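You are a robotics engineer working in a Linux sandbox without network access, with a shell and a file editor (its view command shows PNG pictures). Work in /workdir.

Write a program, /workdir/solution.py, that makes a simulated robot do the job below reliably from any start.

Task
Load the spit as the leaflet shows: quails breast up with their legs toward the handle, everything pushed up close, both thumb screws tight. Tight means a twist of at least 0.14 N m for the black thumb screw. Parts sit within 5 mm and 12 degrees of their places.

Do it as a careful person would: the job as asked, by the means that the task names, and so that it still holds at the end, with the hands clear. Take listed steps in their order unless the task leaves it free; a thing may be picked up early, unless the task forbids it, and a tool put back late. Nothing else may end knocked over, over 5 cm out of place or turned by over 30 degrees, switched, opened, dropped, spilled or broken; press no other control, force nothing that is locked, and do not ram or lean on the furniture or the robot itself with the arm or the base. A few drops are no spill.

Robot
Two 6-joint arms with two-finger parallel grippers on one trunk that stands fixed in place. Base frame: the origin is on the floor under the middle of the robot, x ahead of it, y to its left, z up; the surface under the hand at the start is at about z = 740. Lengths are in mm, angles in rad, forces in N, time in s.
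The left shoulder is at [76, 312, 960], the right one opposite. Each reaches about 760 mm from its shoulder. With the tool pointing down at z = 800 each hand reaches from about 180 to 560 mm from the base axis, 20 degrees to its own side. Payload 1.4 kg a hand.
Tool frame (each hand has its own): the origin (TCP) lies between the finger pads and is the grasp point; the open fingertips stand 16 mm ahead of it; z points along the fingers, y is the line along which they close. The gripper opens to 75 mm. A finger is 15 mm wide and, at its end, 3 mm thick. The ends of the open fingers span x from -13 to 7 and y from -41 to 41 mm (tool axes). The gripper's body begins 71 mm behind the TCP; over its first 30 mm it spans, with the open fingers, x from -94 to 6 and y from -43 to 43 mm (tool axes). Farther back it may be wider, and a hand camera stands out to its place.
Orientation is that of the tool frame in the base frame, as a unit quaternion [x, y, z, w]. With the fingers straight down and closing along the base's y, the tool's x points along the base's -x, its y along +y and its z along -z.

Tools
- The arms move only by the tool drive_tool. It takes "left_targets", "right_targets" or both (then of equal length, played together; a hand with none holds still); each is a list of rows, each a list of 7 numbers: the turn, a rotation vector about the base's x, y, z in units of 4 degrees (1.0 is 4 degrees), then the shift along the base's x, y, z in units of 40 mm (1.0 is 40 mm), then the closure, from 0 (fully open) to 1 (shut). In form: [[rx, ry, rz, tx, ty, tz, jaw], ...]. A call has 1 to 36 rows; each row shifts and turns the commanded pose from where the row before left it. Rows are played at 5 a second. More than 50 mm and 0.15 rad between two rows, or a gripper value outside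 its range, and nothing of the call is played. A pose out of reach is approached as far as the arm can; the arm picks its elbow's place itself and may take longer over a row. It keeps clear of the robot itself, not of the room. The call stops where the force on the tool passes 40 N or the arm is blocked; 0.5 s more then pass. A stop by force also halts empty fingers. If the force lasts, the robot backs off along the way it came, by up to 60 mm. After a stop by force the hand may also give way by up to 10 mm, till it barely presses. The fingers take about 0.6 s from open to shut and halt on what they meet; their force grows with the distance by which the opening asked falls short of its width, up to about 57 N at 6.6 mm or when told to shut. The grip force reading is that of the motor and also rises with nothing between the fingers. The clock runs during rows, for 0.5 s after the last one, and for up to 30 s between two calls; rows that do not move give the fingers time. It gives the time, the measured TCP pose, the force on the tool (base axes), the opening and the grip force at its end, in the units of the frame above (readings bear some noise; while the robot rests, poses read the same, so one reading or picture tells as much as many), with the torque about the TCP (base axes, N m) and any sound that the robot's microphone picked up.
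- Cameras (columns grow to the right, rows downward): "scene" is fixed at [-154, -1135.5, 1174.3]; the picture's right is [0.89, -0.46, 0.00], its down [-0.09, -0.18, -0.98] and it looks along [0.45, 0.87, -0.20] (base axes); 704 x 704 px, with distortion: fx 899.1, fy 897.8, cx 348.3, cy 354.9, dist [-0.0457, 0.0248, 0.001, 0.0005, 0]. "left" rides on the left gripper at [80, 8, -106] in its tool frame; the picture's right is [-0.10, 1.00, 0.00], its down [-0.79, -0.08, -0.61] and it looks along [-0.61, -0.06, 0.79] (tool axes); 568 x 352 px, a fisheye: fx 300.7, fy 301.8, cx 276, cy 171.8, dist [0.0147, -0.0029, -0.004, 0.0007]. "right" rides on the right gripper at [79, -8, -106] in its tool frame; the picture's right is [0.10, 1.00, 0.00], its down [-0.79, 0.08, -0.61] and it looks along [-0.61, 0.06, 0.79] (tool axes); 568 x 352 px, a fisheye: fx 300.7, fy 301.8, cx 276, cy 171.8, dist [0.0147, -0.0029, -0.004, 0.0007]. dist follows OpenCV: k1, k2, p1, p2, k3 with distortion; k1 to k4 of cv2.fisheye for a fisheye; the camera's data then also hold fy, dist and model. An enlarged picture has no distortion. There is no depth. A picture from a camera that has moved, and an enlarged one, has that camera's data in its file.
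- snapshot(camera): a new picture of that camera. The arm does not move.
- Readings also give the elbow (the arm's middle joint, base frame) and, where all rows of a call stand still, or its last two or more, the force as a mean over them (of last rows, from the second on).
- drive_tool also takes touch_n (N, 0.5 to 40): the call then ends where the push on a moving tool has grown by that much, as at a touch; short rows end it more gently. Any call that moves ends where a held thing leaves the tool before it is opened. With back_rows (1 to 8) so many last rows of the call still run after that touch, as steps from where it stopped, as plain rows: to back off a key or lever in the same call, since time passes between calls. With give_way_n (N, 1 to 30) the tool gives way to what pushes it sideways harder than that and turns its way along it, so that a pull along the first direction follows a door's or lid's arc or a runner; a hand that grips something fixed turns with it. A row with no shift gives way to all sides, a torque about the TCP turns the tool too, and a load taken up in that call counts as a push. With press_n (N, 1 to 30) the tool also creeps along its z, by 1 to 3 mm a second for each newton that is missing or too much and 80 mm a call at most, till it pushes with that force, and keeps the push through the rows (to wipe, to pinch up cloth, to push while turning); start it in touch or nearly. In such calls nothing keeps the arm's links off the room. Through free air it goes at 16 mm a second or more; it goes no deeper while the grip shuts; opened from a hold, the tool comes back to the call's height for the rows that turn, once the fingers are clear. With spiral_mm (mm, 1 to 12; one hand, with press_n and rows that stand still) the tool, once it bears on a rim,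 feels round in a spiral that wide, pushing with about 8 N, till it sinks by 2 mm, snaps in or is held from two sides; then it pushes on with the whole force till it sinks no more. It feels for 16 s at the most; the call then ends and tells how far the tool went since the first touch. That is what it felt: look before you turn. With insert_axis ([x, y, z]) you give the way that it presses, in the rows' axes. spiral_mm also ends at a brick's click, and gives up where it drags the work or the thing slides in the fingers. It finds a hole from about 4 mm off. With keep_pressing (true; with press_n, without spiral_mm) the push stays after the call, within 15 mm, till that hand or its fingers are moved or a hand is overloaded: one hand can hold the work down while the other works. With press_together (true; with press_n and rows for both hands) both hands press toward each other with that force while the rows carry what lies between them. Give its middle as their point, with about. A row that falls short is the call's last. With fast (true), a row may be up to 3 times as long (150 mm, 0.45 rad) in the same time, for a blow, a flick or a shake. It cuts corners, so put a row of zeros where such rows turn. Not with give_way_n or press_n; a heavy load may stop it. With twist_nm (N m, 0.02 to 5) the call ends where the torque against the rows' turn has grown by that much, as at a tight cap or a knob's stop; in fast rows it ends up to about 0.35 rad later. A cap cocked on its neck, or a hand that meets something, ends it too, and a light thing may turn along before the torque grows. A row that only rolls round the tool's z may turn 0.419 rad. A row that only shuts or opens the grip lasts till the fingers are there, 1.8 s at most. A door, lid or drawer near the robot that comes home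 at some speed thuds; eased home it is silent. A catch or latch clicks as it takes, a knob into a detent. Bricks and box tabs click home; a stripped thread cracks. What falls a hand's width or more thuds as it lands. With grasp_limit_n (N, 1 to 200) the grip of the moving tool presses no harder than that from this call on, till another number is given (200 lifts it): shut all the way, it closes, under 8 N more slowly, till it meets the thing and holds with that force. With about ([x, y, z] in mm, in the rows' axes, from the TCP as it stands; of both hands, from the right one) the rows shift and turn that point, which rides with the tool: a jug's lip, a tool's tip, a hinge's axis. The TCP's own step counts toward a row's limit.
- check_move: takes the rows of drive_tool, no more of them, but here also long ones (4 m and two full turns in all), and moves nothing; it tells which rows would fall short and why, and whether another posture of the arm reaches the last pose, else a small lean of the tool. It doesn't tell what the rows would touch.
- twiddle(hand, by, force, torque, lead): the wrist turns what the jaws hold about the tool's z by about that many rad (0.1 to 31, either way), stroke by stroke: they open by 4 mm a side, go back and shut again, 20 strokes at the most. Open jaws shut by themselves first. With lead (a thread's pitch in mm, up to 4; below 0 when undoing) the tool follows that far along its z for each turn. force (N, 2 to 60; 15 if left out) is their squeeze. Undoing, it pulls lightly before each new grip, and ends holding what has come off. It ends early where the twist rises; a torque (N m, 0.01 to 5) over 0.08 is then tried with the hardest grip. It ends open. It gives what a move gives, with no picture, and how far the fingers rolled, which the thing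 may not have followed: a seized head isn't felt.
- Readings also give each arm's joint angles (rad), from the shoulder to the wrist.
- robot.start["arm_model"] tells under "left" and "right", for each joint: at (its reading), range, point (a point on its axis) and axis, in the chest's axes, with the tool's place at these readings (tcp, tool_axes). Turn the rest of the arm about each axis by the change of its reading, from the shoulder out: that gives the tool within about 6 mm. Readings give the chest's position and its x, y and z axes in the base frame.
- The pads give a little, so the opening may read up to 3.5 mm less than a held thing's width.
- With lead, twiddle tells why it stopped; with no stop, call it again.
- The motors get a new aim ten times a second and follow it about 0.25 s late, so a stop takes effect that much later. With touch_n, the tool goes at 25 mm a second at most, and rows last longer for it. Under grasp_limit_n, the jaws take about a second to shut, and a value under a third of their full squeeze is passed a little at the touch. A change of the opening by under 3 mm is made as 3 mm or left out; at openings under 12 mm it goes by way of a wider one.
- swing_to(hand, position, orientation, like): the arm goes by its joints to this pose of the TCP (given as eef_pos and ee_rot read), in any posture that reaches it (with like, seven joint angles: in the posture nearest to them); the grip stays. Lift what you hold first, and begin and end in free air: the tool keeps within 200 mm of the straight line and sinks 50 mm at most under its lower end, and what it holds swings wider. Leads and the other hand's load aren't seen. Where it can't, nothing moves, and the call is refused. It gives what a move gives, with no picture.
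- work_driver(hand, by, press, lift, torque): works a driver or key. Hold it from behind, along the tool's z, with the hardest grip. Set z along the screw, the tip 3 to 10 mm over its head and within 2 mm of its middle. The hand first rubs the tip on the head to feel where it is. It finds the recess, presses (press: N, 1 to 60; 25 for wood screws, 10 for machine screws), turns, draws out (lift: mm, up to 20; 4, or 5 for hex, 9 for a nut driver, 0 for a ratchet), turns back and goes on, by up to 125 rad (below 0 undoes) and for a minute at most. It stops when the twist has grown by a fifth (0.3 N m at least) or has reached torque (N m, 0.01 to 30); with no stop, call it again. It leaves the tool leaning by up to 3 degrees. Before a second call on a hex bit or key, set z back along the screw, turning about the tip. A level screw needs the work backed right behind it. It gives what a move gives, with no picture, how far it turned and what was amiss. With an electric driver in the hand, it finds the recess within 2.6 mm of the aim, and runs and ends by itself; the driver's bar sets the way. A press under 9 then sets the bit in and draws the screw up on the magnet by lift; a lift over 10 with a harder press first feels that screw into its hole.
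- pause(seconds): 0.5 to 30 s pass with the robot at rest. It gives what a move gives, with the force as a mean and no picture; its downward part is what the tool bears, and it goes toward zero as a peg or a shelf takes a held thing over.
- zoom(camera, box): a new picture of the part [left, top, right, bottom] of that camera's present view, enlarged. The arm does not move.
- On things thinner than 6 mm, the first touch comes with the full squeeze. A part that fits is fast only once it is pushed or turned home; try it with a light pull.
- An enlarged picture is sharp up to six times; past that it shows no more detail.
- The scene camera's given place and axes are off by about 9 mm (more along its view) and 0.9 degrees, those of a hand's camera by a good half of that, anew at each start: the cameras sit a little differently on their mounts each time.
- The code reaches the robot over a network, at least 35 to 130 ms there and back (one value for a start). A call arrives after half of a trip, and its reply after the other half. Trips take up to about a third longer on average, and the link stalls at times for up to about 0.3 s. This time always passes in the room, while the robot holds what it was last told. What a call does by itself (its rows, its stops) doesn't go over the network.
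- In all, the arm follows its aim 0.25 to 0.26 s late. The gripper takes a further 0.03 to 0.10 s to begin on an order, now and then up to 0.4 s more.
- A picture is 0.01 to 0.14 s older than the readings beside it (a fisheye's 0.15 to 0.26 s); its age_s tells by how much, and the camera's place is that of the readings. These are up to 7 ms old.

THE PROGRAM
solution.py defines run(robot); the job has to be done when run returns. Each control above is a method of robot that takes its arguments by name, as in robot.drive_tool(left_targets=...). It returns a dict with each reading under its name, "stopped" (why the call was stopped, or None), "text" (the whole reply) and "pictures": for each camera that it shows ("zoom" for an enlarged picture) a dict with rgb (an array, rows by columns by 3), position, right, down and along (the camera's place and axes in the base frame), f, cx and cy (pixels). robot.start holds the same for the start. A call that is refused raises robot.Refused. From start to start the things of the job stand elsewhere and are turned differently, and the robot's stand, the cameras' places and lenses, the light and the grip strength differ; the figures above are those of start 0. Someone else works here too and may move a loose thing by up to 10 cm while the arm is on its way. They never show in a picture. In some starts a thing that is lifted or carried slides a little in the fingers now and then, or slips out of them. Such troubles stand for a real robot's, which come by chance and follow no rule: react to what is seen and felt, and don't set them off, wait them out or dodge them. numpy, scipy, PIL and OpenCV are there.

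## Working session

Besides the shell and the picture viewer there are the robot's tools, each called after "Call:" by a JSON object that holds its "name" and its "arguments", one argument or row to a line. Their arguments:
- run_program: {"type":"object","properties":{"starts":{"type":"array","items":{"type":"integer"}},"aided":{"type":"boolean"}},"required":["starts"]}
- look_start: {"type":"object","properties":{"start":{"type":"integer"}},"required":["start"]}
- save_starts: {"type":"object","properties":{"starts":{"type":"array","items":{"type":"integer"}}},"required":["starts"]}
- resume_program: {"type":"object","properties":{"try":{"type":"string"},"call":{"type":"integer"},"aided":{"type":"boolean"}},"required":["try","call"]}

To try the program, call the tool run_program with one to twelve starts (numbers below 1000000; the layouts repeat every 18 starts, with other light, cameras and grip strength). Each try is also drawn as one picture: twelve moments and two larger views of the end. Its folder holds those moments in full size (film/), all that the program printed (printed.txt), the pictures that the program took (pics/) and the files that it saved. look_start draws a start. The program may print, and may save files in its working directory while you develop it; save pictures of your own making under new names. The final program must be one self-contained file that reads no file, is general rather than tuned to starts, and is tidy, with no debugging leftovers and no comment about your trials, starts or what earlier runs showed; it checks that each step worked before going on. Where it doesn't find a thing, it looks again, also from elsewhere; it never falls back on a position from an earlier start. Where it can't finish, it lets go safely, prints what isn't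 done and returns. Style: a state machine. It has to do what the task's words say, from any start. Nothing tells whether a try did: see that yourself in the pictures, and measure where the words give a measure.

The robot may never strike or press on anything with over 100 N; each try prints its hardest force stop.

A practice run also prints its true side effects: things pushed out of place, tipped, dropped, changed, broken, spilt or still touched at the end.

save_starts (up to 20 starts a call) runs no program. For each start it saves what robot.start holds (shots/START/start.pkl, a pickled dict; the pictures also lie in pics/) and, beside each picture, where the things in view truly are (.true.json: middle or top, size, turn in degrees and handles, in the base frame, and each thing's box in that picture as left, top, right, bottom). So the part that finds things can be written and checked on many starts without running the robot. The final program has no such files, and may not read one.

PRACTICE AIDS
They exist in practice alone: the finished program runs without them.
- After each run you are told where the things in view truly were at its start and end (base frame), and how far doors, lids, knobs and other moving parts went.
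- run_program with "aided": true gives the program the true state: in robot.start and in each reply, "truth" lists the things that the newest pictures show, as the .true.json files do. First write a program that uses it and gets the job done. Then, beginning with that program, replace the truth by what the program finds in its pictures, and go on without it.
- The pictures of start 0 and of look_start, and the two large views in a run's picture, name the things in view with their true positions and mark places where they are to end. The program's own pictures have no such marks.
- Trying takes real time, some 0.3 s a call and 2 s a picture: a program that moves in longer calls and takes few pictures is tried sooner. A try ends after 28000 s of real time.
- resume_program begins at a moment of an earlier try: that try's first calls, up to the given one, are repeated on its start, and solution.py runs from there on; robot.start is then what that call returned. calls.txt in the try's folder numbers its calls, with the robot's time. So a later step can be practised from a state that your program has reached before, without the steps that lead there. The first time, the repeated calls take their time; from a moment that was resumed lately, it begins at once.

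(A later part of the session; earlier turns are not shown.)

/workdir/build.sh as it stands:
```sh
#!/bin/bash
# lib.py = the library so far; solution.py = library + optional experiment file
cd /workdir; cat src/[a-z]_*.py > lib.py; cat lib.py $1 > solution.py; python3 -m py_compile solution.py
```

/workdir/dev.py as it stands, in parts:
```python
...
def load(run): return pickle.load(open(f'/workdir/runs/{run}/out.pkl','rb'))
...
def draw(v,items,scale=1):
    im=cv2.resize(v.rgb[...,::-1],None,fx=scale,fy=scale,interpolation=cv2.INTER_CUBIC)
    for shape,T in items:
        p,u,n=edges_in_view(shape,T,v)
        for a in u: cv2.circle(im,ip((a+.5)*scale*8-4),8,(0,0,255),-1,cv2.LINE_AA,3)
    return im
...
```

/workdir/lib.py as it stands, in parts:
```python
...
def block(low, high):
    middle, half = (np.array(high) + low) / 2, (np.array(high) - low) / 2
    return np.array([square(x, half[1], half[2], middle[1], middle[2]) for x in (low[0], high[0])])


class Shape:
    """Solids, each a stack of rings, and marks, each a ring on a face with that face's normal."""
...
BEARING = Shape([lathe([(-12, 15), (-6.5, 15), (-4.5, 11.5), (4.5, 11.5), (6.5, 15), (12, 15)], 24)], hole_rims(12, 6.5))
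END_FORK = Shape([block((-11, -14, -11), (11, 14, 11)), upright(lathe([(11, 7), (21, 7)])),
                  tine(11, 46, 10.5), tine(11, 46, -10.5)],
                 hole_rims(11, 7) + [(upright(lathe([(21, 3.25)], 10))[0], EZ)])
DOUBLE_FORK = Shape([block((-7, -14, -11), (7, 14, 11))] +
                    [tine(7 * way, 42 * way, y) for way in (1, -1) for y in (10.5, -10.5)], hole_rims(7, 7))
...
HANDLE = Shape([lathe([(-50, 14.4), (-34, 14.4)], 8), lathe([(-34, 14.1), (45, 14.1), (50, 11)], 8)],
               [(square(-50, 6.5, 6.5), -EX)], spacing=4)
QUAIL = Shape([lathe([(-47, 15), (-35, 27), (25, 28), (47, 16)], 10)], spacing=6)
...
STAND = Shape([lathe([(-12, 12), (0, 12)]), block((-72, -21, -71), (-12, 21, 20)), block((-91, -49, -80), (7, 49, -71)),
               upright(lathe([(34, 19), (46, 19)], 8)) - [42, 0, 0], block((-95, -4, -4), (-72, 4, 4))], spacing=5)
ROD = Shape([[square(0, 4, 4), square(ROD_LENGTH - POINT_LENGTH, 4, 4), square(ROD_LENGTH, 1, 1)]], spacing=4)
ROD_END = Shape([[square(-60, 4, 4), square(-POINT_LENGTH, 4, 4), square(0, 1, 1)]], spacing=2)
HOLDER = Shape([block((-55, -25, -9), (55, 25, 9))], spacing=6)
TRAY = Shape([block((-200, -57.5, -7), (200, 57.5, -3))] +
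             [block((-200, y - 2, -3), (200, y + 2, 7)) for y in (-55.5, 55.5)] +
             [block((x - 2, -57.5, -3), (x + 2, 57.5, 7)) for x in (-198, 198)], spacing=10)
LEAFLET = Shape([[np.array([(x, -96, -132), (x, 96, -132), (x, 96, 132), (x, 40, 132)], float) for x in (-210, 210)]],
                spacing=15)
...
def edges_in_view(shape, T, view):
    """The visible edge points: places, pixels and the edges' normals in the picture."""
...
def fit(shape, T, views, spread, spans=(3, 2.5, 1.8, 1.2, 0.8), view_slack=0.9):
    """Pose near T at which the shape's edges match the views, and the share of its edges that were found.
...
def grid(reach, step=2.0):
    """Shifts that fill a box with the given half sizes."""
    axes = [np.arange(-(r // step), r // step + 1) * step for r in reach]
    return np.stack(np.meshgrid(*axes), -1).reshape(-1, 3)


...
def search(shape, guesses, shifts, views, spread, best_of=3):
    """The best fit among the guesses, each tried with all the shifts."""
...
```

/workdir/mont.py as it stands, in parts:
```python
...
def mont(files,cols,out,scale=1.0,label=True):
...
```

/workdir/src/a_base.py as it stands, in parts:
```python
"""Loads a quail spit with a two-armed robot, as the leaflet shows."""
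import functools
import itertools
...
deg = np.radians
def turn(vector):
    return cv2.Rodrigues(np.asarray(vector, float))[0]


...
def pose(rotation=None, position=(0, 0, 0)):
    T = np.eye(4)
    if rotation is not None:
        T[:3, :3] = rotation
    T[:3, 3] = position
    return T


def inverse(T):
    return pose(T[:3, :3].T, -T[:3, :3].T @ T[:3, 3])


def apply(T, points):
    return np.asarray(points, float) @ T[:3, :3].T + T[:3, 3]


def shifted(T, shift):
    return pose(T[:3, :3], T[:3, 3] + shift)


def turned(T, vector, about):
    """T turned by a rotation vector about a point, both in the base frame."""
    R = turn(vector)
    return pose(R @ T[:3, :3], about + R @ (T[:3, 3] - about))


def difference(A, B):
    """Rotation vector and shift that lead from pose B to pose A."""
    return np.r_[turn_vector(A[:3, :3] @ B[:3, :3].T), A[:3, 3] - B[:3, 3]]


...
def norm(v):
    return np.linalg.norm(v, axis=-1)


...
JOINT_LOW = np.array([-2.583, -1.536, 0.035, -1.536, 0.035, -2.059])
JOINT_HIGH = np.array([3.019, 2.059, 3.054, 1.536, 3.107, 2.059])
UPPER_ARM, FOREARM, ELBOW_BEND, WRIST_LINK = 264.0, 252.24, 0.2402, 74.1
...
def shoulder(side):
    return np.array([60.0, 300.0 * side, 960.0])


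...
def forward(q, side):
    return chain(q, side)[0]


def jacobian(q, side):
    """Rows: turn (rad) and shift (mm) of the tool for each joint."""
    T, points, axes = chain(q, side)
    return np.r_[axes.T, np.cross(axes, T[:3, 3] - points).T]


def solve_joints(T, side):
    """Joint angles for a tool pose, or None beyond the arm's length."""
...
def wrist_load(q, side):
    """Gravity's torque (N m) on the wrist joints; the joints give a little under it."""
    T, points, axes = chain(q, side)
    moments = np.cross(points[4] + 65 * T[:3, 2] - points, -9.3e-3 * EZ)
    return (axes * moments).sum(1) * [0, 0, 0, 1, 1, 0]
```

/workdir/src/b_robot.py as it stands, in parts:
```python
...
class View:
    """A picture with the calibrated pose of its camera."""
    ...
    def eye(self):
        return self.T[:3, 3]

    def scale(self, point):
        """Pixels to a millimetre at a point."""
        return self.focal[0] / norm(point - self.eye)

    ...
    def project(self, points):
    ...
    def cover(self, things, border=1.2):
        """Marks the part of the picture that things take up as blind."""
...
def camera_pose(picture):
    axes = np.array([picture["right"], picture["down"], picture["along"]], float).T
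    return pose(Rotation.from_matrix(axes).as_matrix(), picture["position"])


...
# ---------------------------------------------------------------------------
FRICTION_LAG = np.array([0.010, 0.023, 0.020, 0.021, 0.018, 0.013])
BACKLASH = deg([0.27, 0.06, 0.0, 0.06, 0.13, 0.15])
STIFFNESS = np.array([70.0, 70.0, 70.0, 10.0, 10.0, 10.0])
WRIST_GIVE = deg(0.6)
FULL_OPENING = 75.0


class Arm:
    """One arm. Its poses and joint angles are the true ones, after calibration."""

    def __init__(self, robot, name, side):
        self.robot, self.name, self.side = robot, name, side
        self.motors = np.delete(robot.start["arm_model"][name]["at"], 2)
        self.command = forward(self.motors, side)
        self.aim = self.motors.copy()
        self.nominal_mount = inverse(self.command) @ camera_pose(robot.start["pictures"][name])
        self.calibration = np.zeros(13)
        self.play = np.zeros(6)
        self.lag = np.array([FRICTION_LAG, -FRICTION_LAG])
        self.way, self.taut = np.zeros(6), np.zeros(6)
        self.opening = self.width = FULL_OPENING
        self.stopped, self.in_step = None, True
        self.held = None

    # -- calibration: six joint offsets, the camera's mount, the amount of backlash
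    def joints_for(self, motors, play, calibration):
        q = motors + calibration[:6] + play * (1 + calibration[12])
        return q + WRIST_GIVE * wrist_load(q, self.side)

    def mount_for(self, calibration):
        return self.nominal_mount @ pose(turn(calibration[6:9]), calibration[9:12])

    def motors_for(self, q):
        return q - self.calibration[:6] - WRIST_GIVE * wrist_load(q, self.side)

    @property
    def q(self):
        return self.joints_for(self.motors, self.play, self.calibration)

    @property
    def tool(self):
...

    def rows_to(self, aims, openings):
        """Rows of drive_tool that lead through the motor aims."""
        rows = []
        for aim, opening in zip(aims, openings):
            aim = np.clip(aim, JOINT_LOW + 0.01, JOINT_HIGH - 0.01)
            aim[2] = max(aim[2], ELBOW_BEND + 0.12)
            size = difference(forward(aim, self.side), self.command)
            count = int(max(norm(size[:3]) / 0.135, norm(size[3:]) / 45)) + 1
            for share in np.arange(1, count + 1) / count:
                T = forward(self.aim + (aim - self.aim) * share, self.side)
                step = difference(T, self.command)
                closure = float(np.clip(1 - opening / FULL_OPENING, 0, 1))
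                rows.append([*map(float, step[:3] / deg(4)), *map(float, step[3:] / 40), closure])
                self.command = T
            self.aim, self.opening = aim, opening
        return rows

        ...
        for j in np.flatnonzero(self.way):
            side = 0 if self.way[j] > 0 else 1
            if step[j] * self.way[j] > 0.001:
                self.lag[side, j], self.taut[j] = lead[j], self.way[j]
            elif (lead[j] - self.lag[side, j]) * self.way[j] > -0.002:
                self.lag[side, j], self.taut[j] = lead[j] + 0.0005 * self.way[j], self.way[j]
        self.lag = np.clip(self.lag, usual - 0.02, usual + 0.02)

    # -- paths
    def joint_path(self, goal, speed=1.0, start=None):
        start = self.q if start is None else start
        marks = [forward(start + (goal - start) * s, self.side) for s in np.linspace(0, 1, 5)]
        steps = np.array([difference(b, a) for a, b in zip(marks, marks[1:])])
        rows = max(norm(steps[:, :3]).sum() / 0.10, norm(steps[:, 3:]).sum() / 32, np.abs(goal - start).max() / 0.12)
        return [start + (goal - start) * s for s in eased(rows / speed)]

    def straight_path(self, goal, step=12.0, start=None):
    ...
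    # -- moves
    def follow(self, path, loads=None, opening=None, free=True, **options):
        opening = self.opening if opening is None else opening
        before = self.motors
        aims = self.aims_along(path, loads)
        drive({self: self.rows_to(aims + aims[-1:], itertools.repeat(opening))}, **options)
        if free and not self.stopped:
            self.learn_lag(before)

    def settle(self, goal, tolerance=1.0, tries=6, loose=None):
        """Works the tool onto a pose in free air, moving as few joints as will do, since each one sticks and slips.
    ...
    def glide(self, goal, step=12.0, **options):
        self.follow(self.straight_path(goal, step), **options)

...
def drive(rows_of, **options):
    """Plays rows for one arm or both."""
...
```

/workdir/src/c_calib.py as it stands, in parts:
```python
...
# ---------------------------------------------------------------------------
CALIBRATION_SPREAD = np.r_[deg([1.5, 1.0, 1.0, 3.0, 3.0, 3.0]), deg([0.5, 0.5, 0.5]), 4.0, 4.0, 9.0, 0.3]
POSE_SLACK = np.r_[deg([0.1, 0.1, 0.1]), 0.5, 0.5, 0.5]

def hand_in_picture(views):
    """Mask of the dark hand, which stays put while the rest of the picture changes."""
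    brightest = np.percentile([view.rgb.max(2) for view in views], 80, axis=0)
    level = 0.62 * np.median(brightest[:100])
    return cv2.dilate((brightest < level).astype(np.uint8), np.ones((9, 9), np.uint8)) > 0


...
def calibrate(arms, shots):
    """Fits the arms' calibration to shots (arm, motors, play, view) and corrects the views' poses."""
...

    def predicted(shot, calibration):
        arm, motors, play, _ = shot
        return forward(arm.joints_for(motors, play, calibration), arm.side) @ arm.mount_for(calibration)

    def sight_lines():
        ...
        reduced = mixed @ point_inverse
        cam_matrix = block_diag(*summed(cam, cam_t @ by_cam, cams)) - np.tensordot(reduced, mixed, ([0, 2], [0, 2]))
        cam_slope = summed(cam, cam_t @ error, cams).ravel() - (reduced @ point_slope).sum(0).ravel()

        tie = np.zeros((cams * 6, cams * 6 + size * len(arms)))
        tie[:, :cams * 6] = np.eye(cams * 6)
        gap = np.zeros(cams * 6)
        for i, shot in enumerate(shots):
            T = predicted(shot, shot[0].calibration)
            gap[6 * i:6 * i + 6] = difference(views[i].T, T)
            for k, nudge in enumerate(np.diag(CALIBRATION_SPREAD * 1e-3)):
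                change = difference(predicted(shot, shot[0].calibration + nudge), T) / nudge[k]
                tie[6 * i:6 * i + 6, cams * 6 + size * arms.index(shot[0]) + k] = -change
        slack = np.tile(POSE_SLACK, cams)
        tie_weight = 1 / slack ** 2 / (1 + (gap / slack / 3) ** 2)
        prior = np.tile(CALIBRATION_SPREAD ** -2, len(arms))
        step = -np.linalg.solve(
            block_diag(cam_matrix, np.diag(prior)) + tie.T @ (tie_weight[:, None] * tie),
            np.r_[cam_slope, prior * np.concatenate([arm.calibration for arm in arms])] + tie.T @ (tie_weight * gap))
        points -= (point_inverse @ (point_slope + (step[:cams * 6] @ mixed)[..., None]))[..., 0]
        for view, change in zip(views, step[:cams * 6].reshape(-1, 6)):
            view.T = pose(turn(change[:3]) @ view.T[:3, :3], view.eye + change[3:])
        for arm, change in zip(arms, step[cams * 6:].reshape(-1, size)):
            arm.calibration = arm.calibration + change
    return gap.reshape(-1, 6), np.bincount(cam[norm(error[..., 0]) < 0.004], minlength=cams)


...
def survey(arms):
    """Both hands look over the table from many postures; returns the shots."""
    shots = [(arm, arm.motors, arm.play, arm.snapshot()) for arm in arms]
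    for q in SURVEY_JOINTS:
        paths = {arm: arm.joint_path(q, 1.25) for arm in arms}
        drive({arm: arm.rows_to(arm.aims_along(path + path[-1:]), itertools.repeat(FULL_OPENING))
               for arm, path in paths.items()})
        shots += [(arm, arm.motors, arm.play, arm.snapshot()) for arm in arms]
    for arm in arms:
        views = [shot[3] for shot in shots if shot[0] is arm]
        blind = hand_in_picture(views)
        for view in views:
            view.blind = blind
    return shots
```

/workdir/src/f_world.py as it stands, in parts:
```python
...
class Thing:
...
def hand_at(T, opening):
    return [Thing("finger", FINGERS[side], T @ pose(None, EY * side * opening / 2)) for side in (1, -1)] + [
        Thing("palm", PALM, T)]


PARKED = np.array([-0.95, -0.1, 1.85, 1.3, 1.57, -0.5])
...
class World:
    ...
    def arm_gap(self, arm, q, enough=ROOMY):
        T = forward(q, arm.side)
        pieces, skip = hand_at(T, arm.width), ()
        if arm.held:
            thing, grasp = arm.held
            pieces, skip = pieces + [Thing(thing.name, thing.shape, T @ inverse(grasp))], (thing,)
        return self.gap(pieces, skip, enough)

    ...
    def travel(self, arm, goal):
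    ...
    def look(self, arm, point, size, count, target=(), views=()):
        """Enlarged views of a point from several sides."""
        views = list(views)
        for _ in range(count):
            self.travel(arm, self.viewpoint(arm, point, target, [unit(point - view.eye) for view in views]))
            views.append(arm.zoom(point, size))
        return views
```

View /workdir/v/a.png

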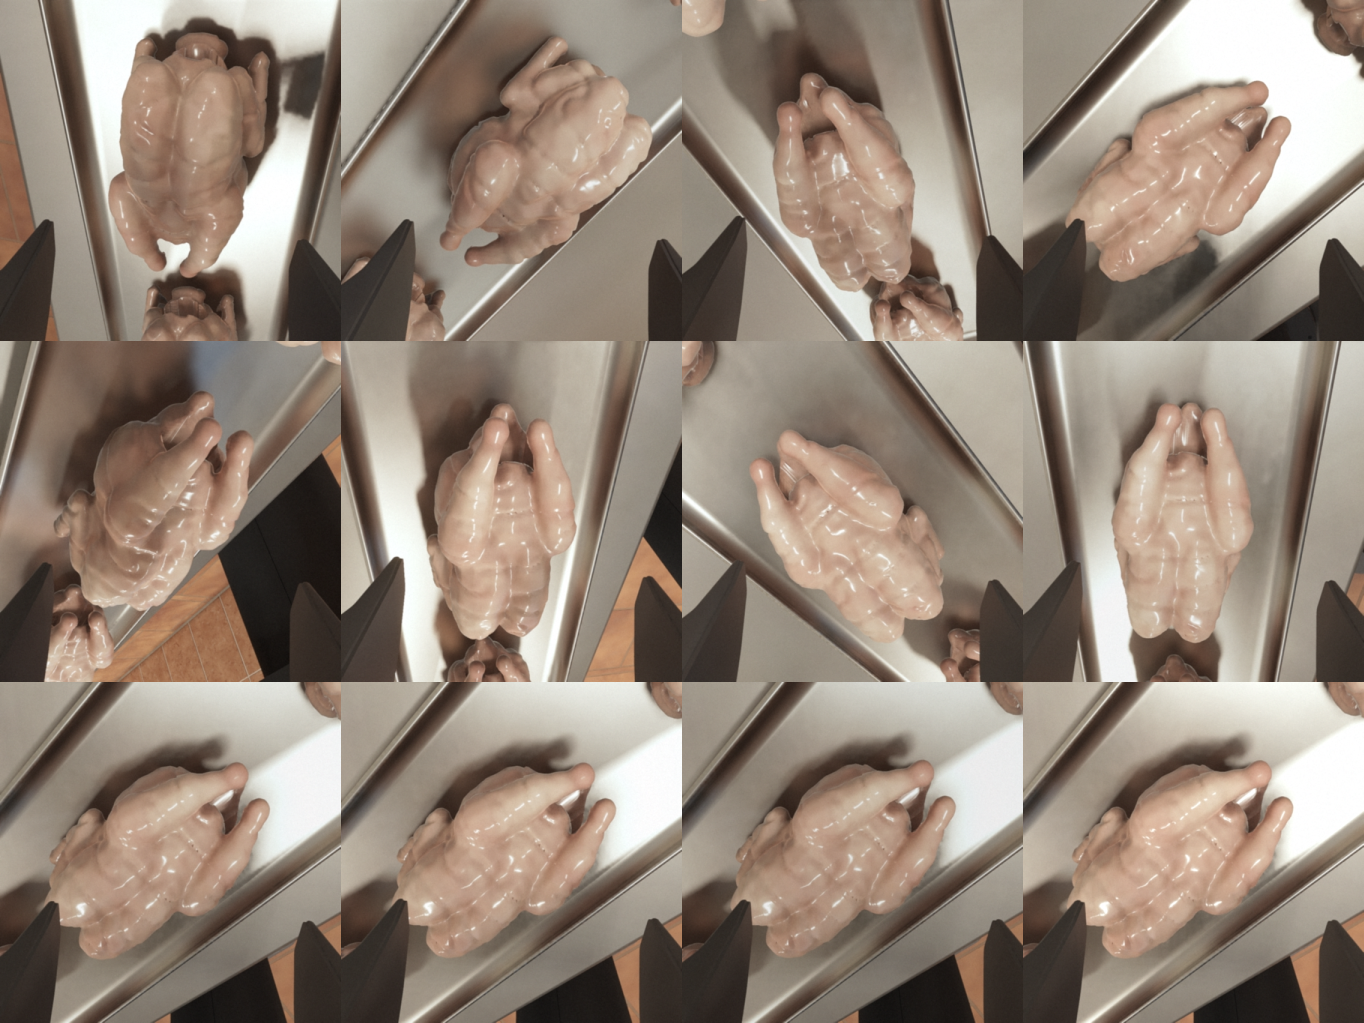

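```bash
cd /workdir; mkdir -p old state; mv t[0-9]*.py exp[1-4].py boxcam.py geo.py kin.py sfm.py old/; cp -r src old/src_v1
python3 - <<'E'
import re
p='src/b_robot.py'; s=open(p).read()
a=s.index('FRICTION_LAG ='); b=s.index('    # -- paths')
new='''FRICTION_LAG = np.array([0.010, 0.023, 0.020, 0.021, 0.018, 0.013])
BACKLASH = deg([0.19, 0.07, 0.0, 0.04, 0.09, 0.08])
STIFFNESS = np.array([75.0, 75.0, 75.0, 10.0, 10.0, 10.0])
WRIST_GIVE = deg(0.55)
FULL_OPENING = 75.0


class Arm:
    """One arm. Its poses and joint angles are the true ones, after calibration."""

    def __init__(self, robot, name, side):
        self.robot, self.name, self.side = robot, name, side
        self.motors = np.delete(robot.start["arm_model"][name]["at"], 2)
        self.command = forward(self.motors, side)
        self.aim = self.motors.copy()
        self.wide_picture = robot.start["pictures"][name]
        self.nominal_mount = inverse(self.command) @ camera_pose(self.wide_picture)
        self.set_calibration(np.zeros(19))
        self.play = np.zeros(6)
        self.lag = np.array([FRICTION_LAG, -FRICTION_LAG])
        self.way, self.taut, self.strain = np.zeros(6), np.zeros(6), np.zeros(6)
        self.opening = self.width = FULL_OPENING
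        self.stopped, self.in_step, self.rested = None, True, False
        self.held = None

    def set_calibration(self, values):
        """Six joint offsets, the camera's mount, the shoulder's pose and the amount of backlash."""
        self.calibration, self.offsets, self.slack = values, values[:6], 1 + values[18]
        self.mount = self.nominal_mount @ pose(turn(values[6:9]), values[9:12])
        self.base = shifted(turned(np.eye(4), values[12:15], shoulder(self.side)), values[15:18])

    def joints_for(self, motors, play):
        q = motors + self.offsets + play * self.slack
        return q + WRIST_GIVE * wrist_load(q, self.side)

    def motors_for(self, q):
        return q - self.offsets - WRIST_GIVE * wrist_load(q, self.side)

    def tool_at(self, q):
        return self.base @ forward(q, self.side)

    @property
    def q(self):
        return self.joints_for(self.motors, self.play)

    @property
    def tool(self):
        return self.tool_at(self.q)

    def reach(self, T, margin=0.07):
        """Joint angles for a tool pose, or None if a joint would be near its end."""
        q = solve_joints(inverse(self.base) @ T, self.side)
        if q is None or q[2] < ELBOW_BEND + 0.22 + 2 * margin:
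            return None
        motors = q - self.offsets
        return q if min((motors - JOINT_LOW).min(), (JOINT_HIGH - motors).min()) > margin else None

    # -- readings
    def read(self, reply):
        motors = np.delete(reply[self.name + "_joint angles"], 2)
        self.play = np.clip(self.play - (motors - self.motors), -BACKLASH, BACKLASH)
        self.motors = motors
        self.width = reply[self.name + "_width"]
        self.stopped, self.rested = reply["stopped"], False

    def rest(self):
        """The joints creep on for a moment after a move, and pictures lag."""
        if not self.rested:
            self.read(self.robot.pause(seconds=0.8))
            self.rested = True

    def lose_aim(self, reason):
        """After a stop the robot aims at where the arm stands; that is known only roughly until the next swing."""
        self.stopped, self.in_step = reason, False
        self.aim, self.taut, self.strain = self.motors.copy(), np.zeros(6), np.zeros(6)
        self.command = forward(self.aim, self.side)

    def regain_aim(self):
        """Gives the robot an absolute aim, so that its rows count from a known pose again."""
        self.aim, self.taut = np.clip(self.motors, JOINT_LOW + 0.03, JOINT_HIGH - 0.03), np.zeros(6)
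        self.command = forward(self.aim, self.side)
        try:
            self.read(self.robot.swing_to(hand=self.name, position=self.command[:3, 3].tolist(),
                                          orientation=Rotation.from_matrix(self.command[:3, :3]).as_quat().tolist(),
                                          like=np.insert(self.aim, 2, 0).tolist()))
            self.in_step = True
        except self.robot.Refused:
            pass

    def snapshot(self):
        self.rest()
        return self._view(self.robot.snapshot(camera=self.name)["pictures"][self.name])

    def zoom(self, point, size):
        """Enlarged picture of about so many mm round a point."""
        self.rest()
        wide = View(self.wide_picture, self.tool @ self.mount)
        half = np.clip(wide.focal[0] * size / 2 / norm(point - wide.eye), 40, wide.size[1] / 2 - 1)
        middle = np.clip(wide.project(point), half, wide.size - half - 0.01)
        box = [float(v) for v in np.r_[middle - half, middle + half]]
        return self._view(self.robot.zoom(camera=self.name, box=box)["pictures"]["zoom"])

    def _view(self, picture):
        view = View(picture, self.tool @ self.mount)
        view.cover(hand_at(self.tool, self.width))
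        return view

    # -- rows
    def aims_along(self, path, load=None):
        """Motor aims that make the joints follow a path in spite of their friction and backlash.

        load is the torque (N m) and force (N) that the tool is to exert by the end of the path."""
        aims = []
        previous = start = self.q
        lead = self.aim - self.strain - self.motors - self.play * self.slack
        first_strain, self.strain = self.strain, np.zeros(6)
        if load is not None:
            self.strain = jacobian(path[-1], self.side).T @ (load * [1, 1, 1, 1e-3, 1e-3, 1e-3]) / STIFFNESS
        for i, q in enumerate(path):
            moves = np.abs(q - previous) > 0.0011
            self.way = np.where(moves, np.sign(q - previous), self.way)
            self.taut = np.where((self.way == self.taut) & (np.abs(q - start) < 0.15), self.taut, 0)
            lag = np.where(self.way > 0, self.lag[0], self.lag[1]) - 0.003 * self.way * (self.taut == 0)
            lead = np.where(moves, lag + self.way * BACKLASH * self.slack, lead)
            previous = np.where(moves, q, previous)
            strain = first_strain + (self.strain - first_strain) * (i + 1) / len(path)
            aims.append(self.motors_for(previous) + lead + strain)
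        return aims

'''+s[s.index('    def rows_to'):b]
s=s[:a]+new+s[b:]
s=s.replace('''    def follow(self, path, loads=None, opening=None, free=True, **options):
        opening = self.opening if opening is None else opening
        before = self.motors
        aims = self.aims_along(path, loads)
        drive({self: self.rows_to(aims + aims[-1:], itertools.repeat(opening))}, **options)
        if free and not self.stopped:
''','''    def follow(self, path, load=None, opening=None, **options):
        opening = self.opening if opening is None else opening
        before = self.motors
        aims = self.aims_along(path, load)
        drive({self: self.rows_to(aims + aims[-1:], itertools.repeat(opening))}, **options)
        if load is None and not self.stopped:
''')
open(p,'w').write(s)

p='src/c_calib.py'; s=open(p).read()
s=s.replace("deg([0.5, 0.5, 0.5]), 4.0, 4.0, 9.0, 0.3]","deg([0.5, 0.5, 0.5]), 4.0, 4.0, 9.0,\n                           deg([0.4, 0.4, 0.4]), 2.5, 2.5, 2.5, 0.3]")
s=s.replace('''    def predicted(shot, calibration):
        arm, motors, play, _ = shot
        return forward(arm.joints_for(motors, play, calibration), arm.side) @ arm.mount_for(calibration)
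''','''    def predicted(shot, nudge=0.0):
        arm, motors, play, _ = shot
        arm = copy.copy(arm)
        arm.set_calibration(arm.calibration + nudge)
        return arm.tool_at(arm.joints_for(motors, play)) @ arm.mount
''')
s=s.replace("predicted(shot, shot[0].calibration)","predicted(shot)").replace("predicted(shot, shot[0].calibration + nudge)","predicted(shot, nudge)")
s=s.replace("arm.calibration = arm.calibration + change","arm.set_calibration(arm.calibration + change)")
s=s.replace("np.ones((9, 9), np.uint8)","np.ones((21, 21), np.uint8)")
s=s.replace('''    shots = [(arm, arm.motors, arm.play, arm.snapshot()) for arm in arms]
''','''    def shoot(arm):
        view = arm.snapshot()
        return arm, arm.motors, arm.play, view

    shots = [shoot(arm) for arm in arms]
''').replace("shots += [(arm, arm.motors, arm.play, arm.snapshot()) for arm in arms]","shots += [shoot(arm) for arm in arms]")
open(p,'w').write(s)
p='src/a_base.py'; s=open(p).read(); s=s.replace('import functools','import copy\nimport functools'); open(p,'w').write(s)
p='src/f_world.py'; s=open(p).read(); s=s.replace('forward(q, arm.side)','arm.tool_at(q)'); open(p,'w').write(s)
E
cat > exp_common.py <<'E'

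import pickle,time,os,sys,glob
np.set_printoptions(precision=1,suppress=True,linewidth=220)
def vdump(v): return {k:x for k,x in v.__dict__.items() if k not in('_slopes','maps')}
def flat(p,yaw): return pose(turn([0,0,yaw]),p)
def show(T): return '%s x%s z%s'%(T[:3,3],np.round(T[:3,0]*57.3,1),np.round(T[:3,2]*57.3,1))
def dif(A,B):
    d=difference(A,B); return 'turn%s shift%s'%(d[:3]*57.3,d[3:])
def pic(name,v,items=()):
    im=v.rgb[...,::-1].copy()
    for shape,T in items:
        for a in edges_in_view(shape,T,v)[1]: cv2.circle(im,tuple(int(x) for x in a*8),8,(0,0,255),-1,cv2.LINE_AA,3)
    cv2.imwrite(name+'.png',im)
class Proxy:
    def __init__(s,r,calls=0): s.r=r; s.calls=calls; s.start=r.start; s.Refused=r.Refused; s.last=r.start
    def __getattr__(s,n):
        f=getattr(s.r,n)
        def g(**k):
            s.calls+=1; s.last=f(**k); return s.last
        return g
class Pk(pickle.Pickler):
    def persistent_id(s,o):
        if isinstance(o,Proxy): return 'robot'
        if isinstance(o,Shape):
            for k,v in globals().items():
                if v is o: return k
        if isinstance(o,View): o._slopes={}; o.maps={}
    def reducer_override(s,o):
        if getattr(type(o),'__module__',None)==__name__ and not isinstance(o,type): return (dict,(),None) if False else (type(o).__name__,) and (_make,(Name(type(o).__name__),),o.__dict__)
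        return NotImplemented
def save(path,obj):
    class P(pickle.Pickler):
        def persistent_id(s,o):
            if isinstance(o,Proxy): return 'robot'
            if isinstance(o,type) and globals().get(o.__name__) is o: return o.__name__
            if isinstance(o,Shape):
                for k,v in globals().items():
                    if v is o: return k
            if isinstance(o,View): o._slopes={}; o.maps={}
    with open(path,'wb') as f: P(f,2).dump(obj)
def load_state(path,robot=None):
    class U(pickle.Unpickler):
        def persistent_load(s,p): return robot if p=='robot' else globals()[p]
    return U(open(path,'rb')).load()
def key_of(r): return '%.1f_%d'%(r['time'],round(sum(r['left_joint angles'])*1e3+sum(r['right_joint angles'])*1e3))
def checkpoint(robot,name,state):
    r=robot.pause(seconds=.5); save('/workdir/state/%s.pkl'%key_of(r),(robot.calls,state)); print('CHECK',name,'call',robot.calls,'t',r['time'],flush=True)
def restore(robot):
    p=Proxy(robot)
    if robot.start['time']<1: return p,None
    path='/workdir/state/%s.pkl'%key_of(robot.start)
    if not os.path.exists(path):
        path=min(glob.glob('/workdir/state/*.pkl'),key=lambda f:abs(float(os.path.basename(f).split('_')[0])-robot.start['time'])+.1*abs(int(f[:-4].split('_')[1])-int(key_of(robot.start).split('_')[1]))); print('nearest',path,key_of(robot.start))
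    p.calls,state=load_state(path,p); return p,state
def truth(robot,*names):
    r=robot.snapshot(camera='scene')
    for t in r.get('truth',[]):
        if any(n in t['name'] for n in names): print('   TRUE',t['name'],t['centre'],'yaw',t['yaw'],'tilt',t['tilt'])
def scene(robot,name,P,size=200):
    v=View(robot.scene_pic if 'scene_pic' in robot.__dict__ else robot.snapshot(camera='scene')['pictures']['scene'],np.eye(4))
    p=robot.last['pictures']['scene']; v.T=camera_pose(p); u=v.project(P); h=v.scale(P)*size/2
    z=robot.zoom(camera='scene',box=[float(x) for x in np.clip(np.r_[u-h,u+h],0,703)])['pictures']['zoom']
    cv2.imwrite(name+'.png',z['rgb'][...,::-1])
def aided_world(robot):
    L,R=arms=[Arm(robot,'left',1),Arm(robot,'right',-1)]
    seen={}
    def note(r):
        for t in r.get('truth',[]): seen[(t['name'],tuple(np.round(np.array(t['centre'])/20)))]=t
    note(robot.start)
    shots=survey(arms); t0=time.time(); gap,n=calibrate(arms,shots); note(robot.last)
    print('calib',time.time()-t0,'rms',(gap**2).mean(0)**.5*np.r_[[573]*3,10,10,10],[(a.calibration*np.r_[[57.3]*9,1,1,1,[57.3]*3,1,1,1,1]) for a in arms])
    W=World(); views=[s[3] for s in shots]
    tr=lambda n:[t for t in seen.values() if n in t['name']]
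    b=tr('bearing')[0]; P=np.array(b['centre']); off=np.zeros(3)
    T,f=max([fit(BEARING,flat(P+[dx,0,-5],deg(b['yaw'])),views[::2],[.03,.03,.1,10,10,10],spans=(8,5,3,2,1.5)) for dx in (-12,0,12)],key=lambda r:r[1])
    off=T[:3,3]-P; print('offset',off,f); W.table=740+off[2]
    def add(name,shape,t,yaw=0,loc=(0,0,0)):
        th=Thing(name,shape,flat(np.array(t['centre'])+off,deg(t['yaw']+yaw))@pose(None,loc)); W.things.append(th); return th
    add('bearing',BEARING,b)
    for t in tr('end fork'): add('end',END_FORK,t,0,(-17.5,0,-5))
    for t in tr('double'): add('double',DOUBLE_FORK,t)
    for t in tr('raw quail'): add('quail',QUAIL,t)
    for t in tr('handle'): add('handle',HANDLE,t)
    for t in tr('black'): add('screw',SCREW_BOX,t)
    add('tray',TRAY,tr('tray')[0]); h=add('holder',HOLDER,tr('holder')[0])
    if tr('leaflet'): add('leaflet',LEAFLET,tr('leaflet')[0])
    else: W.things.append(Thing('leaflet',LEAFLET,flat([780,0,873],deg(-90))))
    S=flat(h.place+[191,-72,71],deg(-90)); W.things+=[Thing('stand',STAND,S),Thing('rod',ROD,S)]
    print([t.name for t in W.things])
    return dict(arms=arms,W=W,off=off,shots=shots,seen=list(seen.values()))
SCREW_BOX=Shape([block((-35,-35,-12),(35,35,13))],spacing=8)
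E
python3 - <<'E'
s=open('/workdir/exp_common.py').read()
a=s.index('class Pk('); b=s.index('def save(')
open('/workdir/exp_common.py','w').write(s[:a]+s[b:])
E
cat > exp5.py <<'E'
def run(robot):
    robot,S=restore(robot)
    S=aided_world(robot); L,R=S['arms']; W=S['W']
    get=lambda n:[t for t in W.things if t.name==n]
    rod,stand=get('rod')[0],get('stand')[0]
    W.travel(R,PARKED)
    vs=W.look(L,rod.place,150,3,[rod,stand]); S['stand_views']=vs
    W.travel(L,PARKED)
    S['tip_views']=W.look(R,apply(rod.T,[430,0,0]),110,3,[rod])
    rng=np.random.default_rng(0)
    base=pose(turn([0,-.5,0])@np.diag([-1.,1,-1]),[480,-200,880])
    W.travel(R,R.reach(base))
    for k in range(8):
        G=pose(turn(rng.normal(0,.1,3))@base[:3,:3],base[:3,3]+rng.normal(0,25,3)*[1,1,.4])
        R.glide(G); a=dif(R.tool,G); c=robot.calls; m=R.settle(G,1.0,6); b=dif(R.tool,G); n=robot.calls-c; R.rest()
        print('glide',a,'settle',n,b,'rest',dif(R.tool,G))
    checkpoint(robot,'ready',S)
E
cat exp_common.py exp5.py > e.py; ./build.sh e.py
```

```text
(no output)
```

Call:
{"name": "run_program", "arguments": {
  "starts": [8,13],
  "aided": true
}}

```text
start 8: the program ran to its end; ended at 244 s after 162 calls; force stops 0; side effects: none; picture: runs/013_start8/film.png
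truly, at the start (base frame, mm): brass spit bearing middle [452.0, 221.0, 755.0], turned -68.0 degrees; end fork middle [330.0, 175.0, 756.0], turned -19.0 degrees; raw quail middle [350.0, -38.0, 771.0], turned -81.0 degrees; double fork middle [463.0, 439.0, 751.0], turned -178.0 degrees; raw quail middle [359.0, -164.0, 771.0], turned -90.0 degrees; double fork middle [534.0, 233.0, 751.0], turned -103.0 degrees; raw quail middle [369.0, -289.0, 771.0], turned -82.0 degrees; end fork middle [464.0, 106.0, 756.0], turned -149.0 degrees; wooden spit handle middle [518.0, -45.0, 753.0], turned 45.0 degrees; black thumb screw middle [392.0, 358.0, 753.0], turned -89.0 degrees; black thumb screw middle [425.0, 310.0, 753.0], turned 173.0 degrees; steel quail tray middle [359.0, -163.0, 747.0], turned -85.0 degrees; thumb screw holder middle [340.0, 415.0, 749.0], turned -90.0 degrees
truly, at the end (base frame, mm): brass spit bearing middle [452.0, 221.0, 755.0], turned -68.0 degrees; end fork middle [330.0, 175.0, 756.0], turned -19.0 degrees; raw quail middle [350.0, -38.0, 771.0], turned -81.0 degrees; double fork middle [463.0, 439.0, 751.0], turned -178.0 degrees; raw quail middle [359.0, -164.0, 771.0], turned -90.0 degrees; double fork middle [534.0, 233.0, 751.0], turned -103.0 degrees; raw quail middle [369.0, -289.0, 771.0], turned -82.0 degrees; end fork middle [464.0, 106.0, 756.0], turned -149.0 degrees; wooden spit handle middle [518.0, -45.0, 753.0], turned 45.0 degrees; black thumb screw middle [392.0, 358.0, 753.0], turned -89.0 degrees; black thumb screw middle [425.0, 310.0, 753.0], turned 173.0 degrees; steel quail tray middle [359.0, -163.0, 747.0], turned -85.0 degrees; thumb screw holder middle [340.0, 415.0, 749.0], turned -90.0 degrees; leaflet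 middle [730.0, 11.0, 873.0], turned -78.0 degrees
calib 16.627864599227905 rms [0.7 1.  0.6 2.4 2.1 3.9] [array([-1.3,  0.8, -0.2,  3.6, -1.8,  0.4, -0.8, -0.1, -0.1,  0.3,  0.1,  8.5,  0.4,  0. ,  0.1,  0.5,  1.9, -0.9, -0. ]), array([ 0.5,  0.7,  0.2,  0.9, -0.7,  1. , -0.4,  0.1,  0.3, -3.7,  3.6,  5. , -0.1, -0. ,  0. , -0.5, -1.9,  0.9, -0. ])]
offset [-12.8   0.4  -4.6] 0.25479347665992863
['robot', 'bearing', 'end', 'end', 'double', 'double', 'quail', 'quail', 'quail', 'handle', 'screw', 'screw', 'tray', 'holder', 'leaflet', 'stand', 'rod']
glide turn[-0.4  0.2 -0.1] shift[ 0.3 -1.2  0.5] settle 3 turn[ 0.3  0.1 -0. ] shift[0.1 0.7 0.2] rest turn[0.2 0.1 0.1] shift[0.1 0.6 0.2]
glide turn[-0.3 -0.4  0.4] shift[ 1.  -0.   0.6] settle 1 turn[-0.2  0.1  0.1] shift[-0.6 -0.1  0.2] rest turn[-0.2  0.1  0.1] shift[-0.6 -0.1  0.2]
glide turn[-0.1  0.9 -0.1] shift[-5.8 -2.  -3.5] settle 6 turn[ 0.1  0.5 -0.1] shift[ 0.   0.3 -0.4] rest turn[ 0.1  0.5 -0.2] shift[ 0.   0.4 -0.4]
glide turn[-0.4 -0.6 -0.5] shift[1.1 0.6 1.4] settle 6 turn[0.1 0.2 0. ] shift[ 0.9 -0.3 -0.3] rest turn[0.1 0.2 0. ] shift[ 0.9 -0.3 -0.3]
glide turn[ 0.2  0.1 -0.5] shift[-0.8 -1.3 -1.2] settle 6 turn[ 0.4 -0.5  0.1] shift[1.  0.5 1. ] rest turn[ 0.4 -0.5  0.1] shift[1.  0.5 1. ]
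glide turn[ 0.1  0.6 -0.2] shift[-4.6 -1.5 -2.9] settle 1 turn[-0.1  0.1  0.2] shift[ 0.1 -0.9  0.1] rest turn[-0.1  0.1  0.2] shift[ 0.1 -0.9  0.1]
glide turn[-0.  -0.3 -0.3] shift[-0.5  2.1  2.3] settle 6 turn[ 0.3  0.1 -0.2] shift[ 0.4 -0.2  2.7] rest turn[ 0.3  0.1 -0.2] shift[ 0.4 -0.2  2.7]
glide turn[ 0.1 -0.8  0. ] shift[ 3.5 -0.4  2.3] settle 6 turn[ 0.3 -0.5  0.2] shift[0.6 0.6 1.6] rest turn[ 0.3 -0.5  0.2] shift[0.6 0.6 1.6]
CHECK ready call 162 t 243.8

start 13: the program ran to its end; ended at 221 s after 142 calls; force stops 0; side effects: none; picture: runs/013_start13/film.png
truly, at the start (base frame, mm): brass spit bearing middle [421.0, 322.0, 755.0], turned 66.0 degrees; end fork middle [570.0, 466.0, 756.0], turned 5.0 degrees; raw quail middle [449.0, 18.0, 771.0], turned -85.0 degrees; double fork middle [471.0, 243.0, 751.0], turned -90.0 degrees; raw quail middle [450.0, -108.0, 771.0], turned -94.0 degrees; double fork middle [625.0, 145.0, 751.0], turned 59.0 degrees; raw quail middle [452.0, -234.0, 771.0], turned -86.0 degrees; end fork middle [417.0, 509.0, 756.0], turned -174.0 degrees; wooden spit handle middle [429.0, -375.0, 753.0], turned -20.0 degrees; black thumb screw middle [322.0, 503.0, 753.0], turned -58.0 degrees; black thumb screw middle [383.0, 213.0, 753.0], turned 180.0 degrees; thumb screw holder middle [390.0, 415.0, 749.0], turned -90.0 degrees; steel quail tray middle [450.0, -107.0, 747.0], turned -89.0 degrees
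truly, at the end (base frame, mm): brass spit bearing middle [421.0, 322.0, 755.0], turned 66.0 degrees; end fork middle [570.0, 466.0, 756.0], turned 5.0 degrees; raw quail middle [449.0, 18.0, 771.0], turned -85.0 degrees; double fork middle [471.0, 243.0, 751.0], turned -90.0 degrees; raw quail middle [450.0, -108.0, 771.0], turned -94.0 degrees; double fork middle [625.0, 145.0, 751.0], turned 59.0 degrees; raw quail middle [452.0, -234.0, 771.0], turned -86.0 degrees; end fork middle [417.0, 509.0, 756.0], turned -174.0 degrees; wooden spit handle middle [429.0, -375.0, 753.0], turned -20.0 degrees; black thumb screw middle [322.0, 503.0, 753.0], turned -58.0 degrees; black thumb screw middle [383.0, 213.0, 753.0], turned 180.0 degrees; steel quail tray middle [450.0, -107.0, 747.0], turned -89.0 degrees; thumb screw holder middle [390.0, 415.0, 749.0], turned -90.0 degrees
calib 23.10930347442627 rms [0.9 1.  1.3 6.7 3.5 3.2] [array([  1.9,   1.1,   0.2,  -5.9,   2.5,  -3.5,   0.5,   0.3,   0.2,   3.7,   1.4, -11.8,  -0.3,   0.1,  -0.1,  -1.2,  -1.4,   1.3,  -0.3]), array([-1.2,  1. ,  0.5, -1.1,  0.9,  0.2, -0.1,  0.6,  0.5, -0.8, -2.7,  0.9, -0. , -0.1, -0.1,  1.2,  1.6, -1.4, -0.2])]
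offset [ 13.2  -2.1 -14.1] 0.44263212995076656
['robot', 'bearing', 'end', 'end', 'double', 'double', 'quail', 'quail', 'quail', 'handle', 'screw', 'screw', 'tray', 'holder', 'leaflet', 'stand', 'rod']
glide turn[ 0.3  0.1 -0. ] shift[-0.3  1.  -0.9] settle 1 turn[-0.1  0.   0.1] shift[-0.1  0.1 -0.9] rest turn[-0.1  0.   0.1] shift[-0.1  0.1 -0.9]
glide turn[-0.3 -0.2  0.2] shift[ 0.4 -0.8  1. ] settle 1 turn[ 0.2  0.1 -0. ] shift[-0.7  0.3  0.3] rest turn[ 0.2  0.1 -0. ] shift[-0.7  0.3  0.3]
glide turn[ 0.2 -0.  -0.2] shift[ 2.2 -0.9 -1. ] settle 6 turn[-0.4  0.3 -0.1] shift[ 0.7  0.7 -0.5] rest turn[-0.4  0.3 -0.1] shift[ 0.7  0.7 -0.5]
glide turn[-0.4 -1.  -0. ] shift[1.  0.3 2. ] settle 1 turn[ 0.  -0.1 -0. ] shift[-0.1 -0.3 -0.4] rest turn[ 0. -0. -0.] shift[-0.3 -0.3 -0.5]
glide turn[0.  0.4 0.5] shift[-0.2 -0.6 -0.4] settle 1 turn[0.2 0.4 0.2] shift[-0.2 -0.3 -0.4] rest turn[0.2 0.4 0.2] shift[-0.2 -0.3 -0.4]
glide turn[ 0.5 -0.3 -0. ] shift[-1.2  0.   0.4] settle 1 turn[0.1 0.3 0.2] shift[ 0.1  0.1 -0.3] rest turn[0.1 0.3 0.2] shift[ 0.1  0.1 -0.3]
glide turn[ 0.3 -0.1 -0.1] shift[-0.4  1.1  0.4] settle 1 turn[-0.  -0.  -0.1] shift[0.  0.3 0.4] rest turn[-0.  -0.  -0.1] shift[0.  0.3 0.4]
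glide turn[-0.2  0.3 -0.3] shift[ 0.5 -1.3 -2.1] settle 3 turn[ 0.3 -0.3 -0.3] shift[-0.3  0.   0.2] rest turn[ 0.3 -0.4 -0.3] shift[0.1 0.2 0.4]
CHECK ready call 142 t 221.4
```

```bash
cd /workdir; cat > build.sh <<'E'
#!/bin/bash
# lib.py = library + development helpers; solution.py = that + an experiment file
cd /workdir; cat src/[a-z]_*.py exp_common.py > lib.py; cat lib.py $1 > solution.py; python3 -m py_compile solution.py
E
./build.sh exp5.py; ls state; cat > t1.py <<'E'
from dev import *
import glob
ims=[]
for f in sorted(glob.glob('state/*.pkl')):
    _,S=load_state(f); W=S['W']; get=lambda n:[t for t in W.things if t.name==n]
    rod=get('rod')[0]
    t=time.time()
    T,fo=search(STAND,[rod.T],grid([14,14,8]),S['stand_views'],[.02,.02,.03,8,8,8]); print('stand',show(T),fo,T[:3,3]-rod.place,time.time()-t)
    E,fo=search(ROD_END,[T@pose(None,[448,0,0])],grid([14,16,12]),S['tip_views'],[.02,.02,.03,8,8,8]); print('tip',show(E),fo,E[:3,3]-T[:3,3],time.time()-t)
    ims+=[draw(v,[(STAND,T)]) for v in S['stand_views']]+[draw(v,[(ROD_END,E)]) for v in S['tip_views']]
mont.mont(ims,6,'v/a.png',.5)
E
python3 t1.py
```

```text
221.4_8059.pkl
243.8_7962.pkl
stand [606.  334.4 808.7] x[ -1.8 -57.3  -0.1] z[-1.4 -0.  57.3] 0.32894440523415935 [11.8 -6.5  2.8] 0.4443845748901367
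tip [ 595.7 -119.3  808.5] x[ -1.6 -57.3  -0.1] z[-0.5 -0.1 57.3] 0.8559735917231308 [ -10.3 -453.7   -0.2] 0.9752094745635986
stand [524.8 349.9 818.4] x[  0.3 -57.3  -0.3] z[ 0.5 -0.3 57.3] 0.3601882970996426 [6.6 6.4 3. ] 0.34859323501586914
tip [ 531.1 -100.   816.1] x[  0.5 -57.3  -0. ] z[ 0.4 -0.  57.3] 0.8042099448632881 [   6.2 -449.8   -2.4] 0.7906758785247803
```

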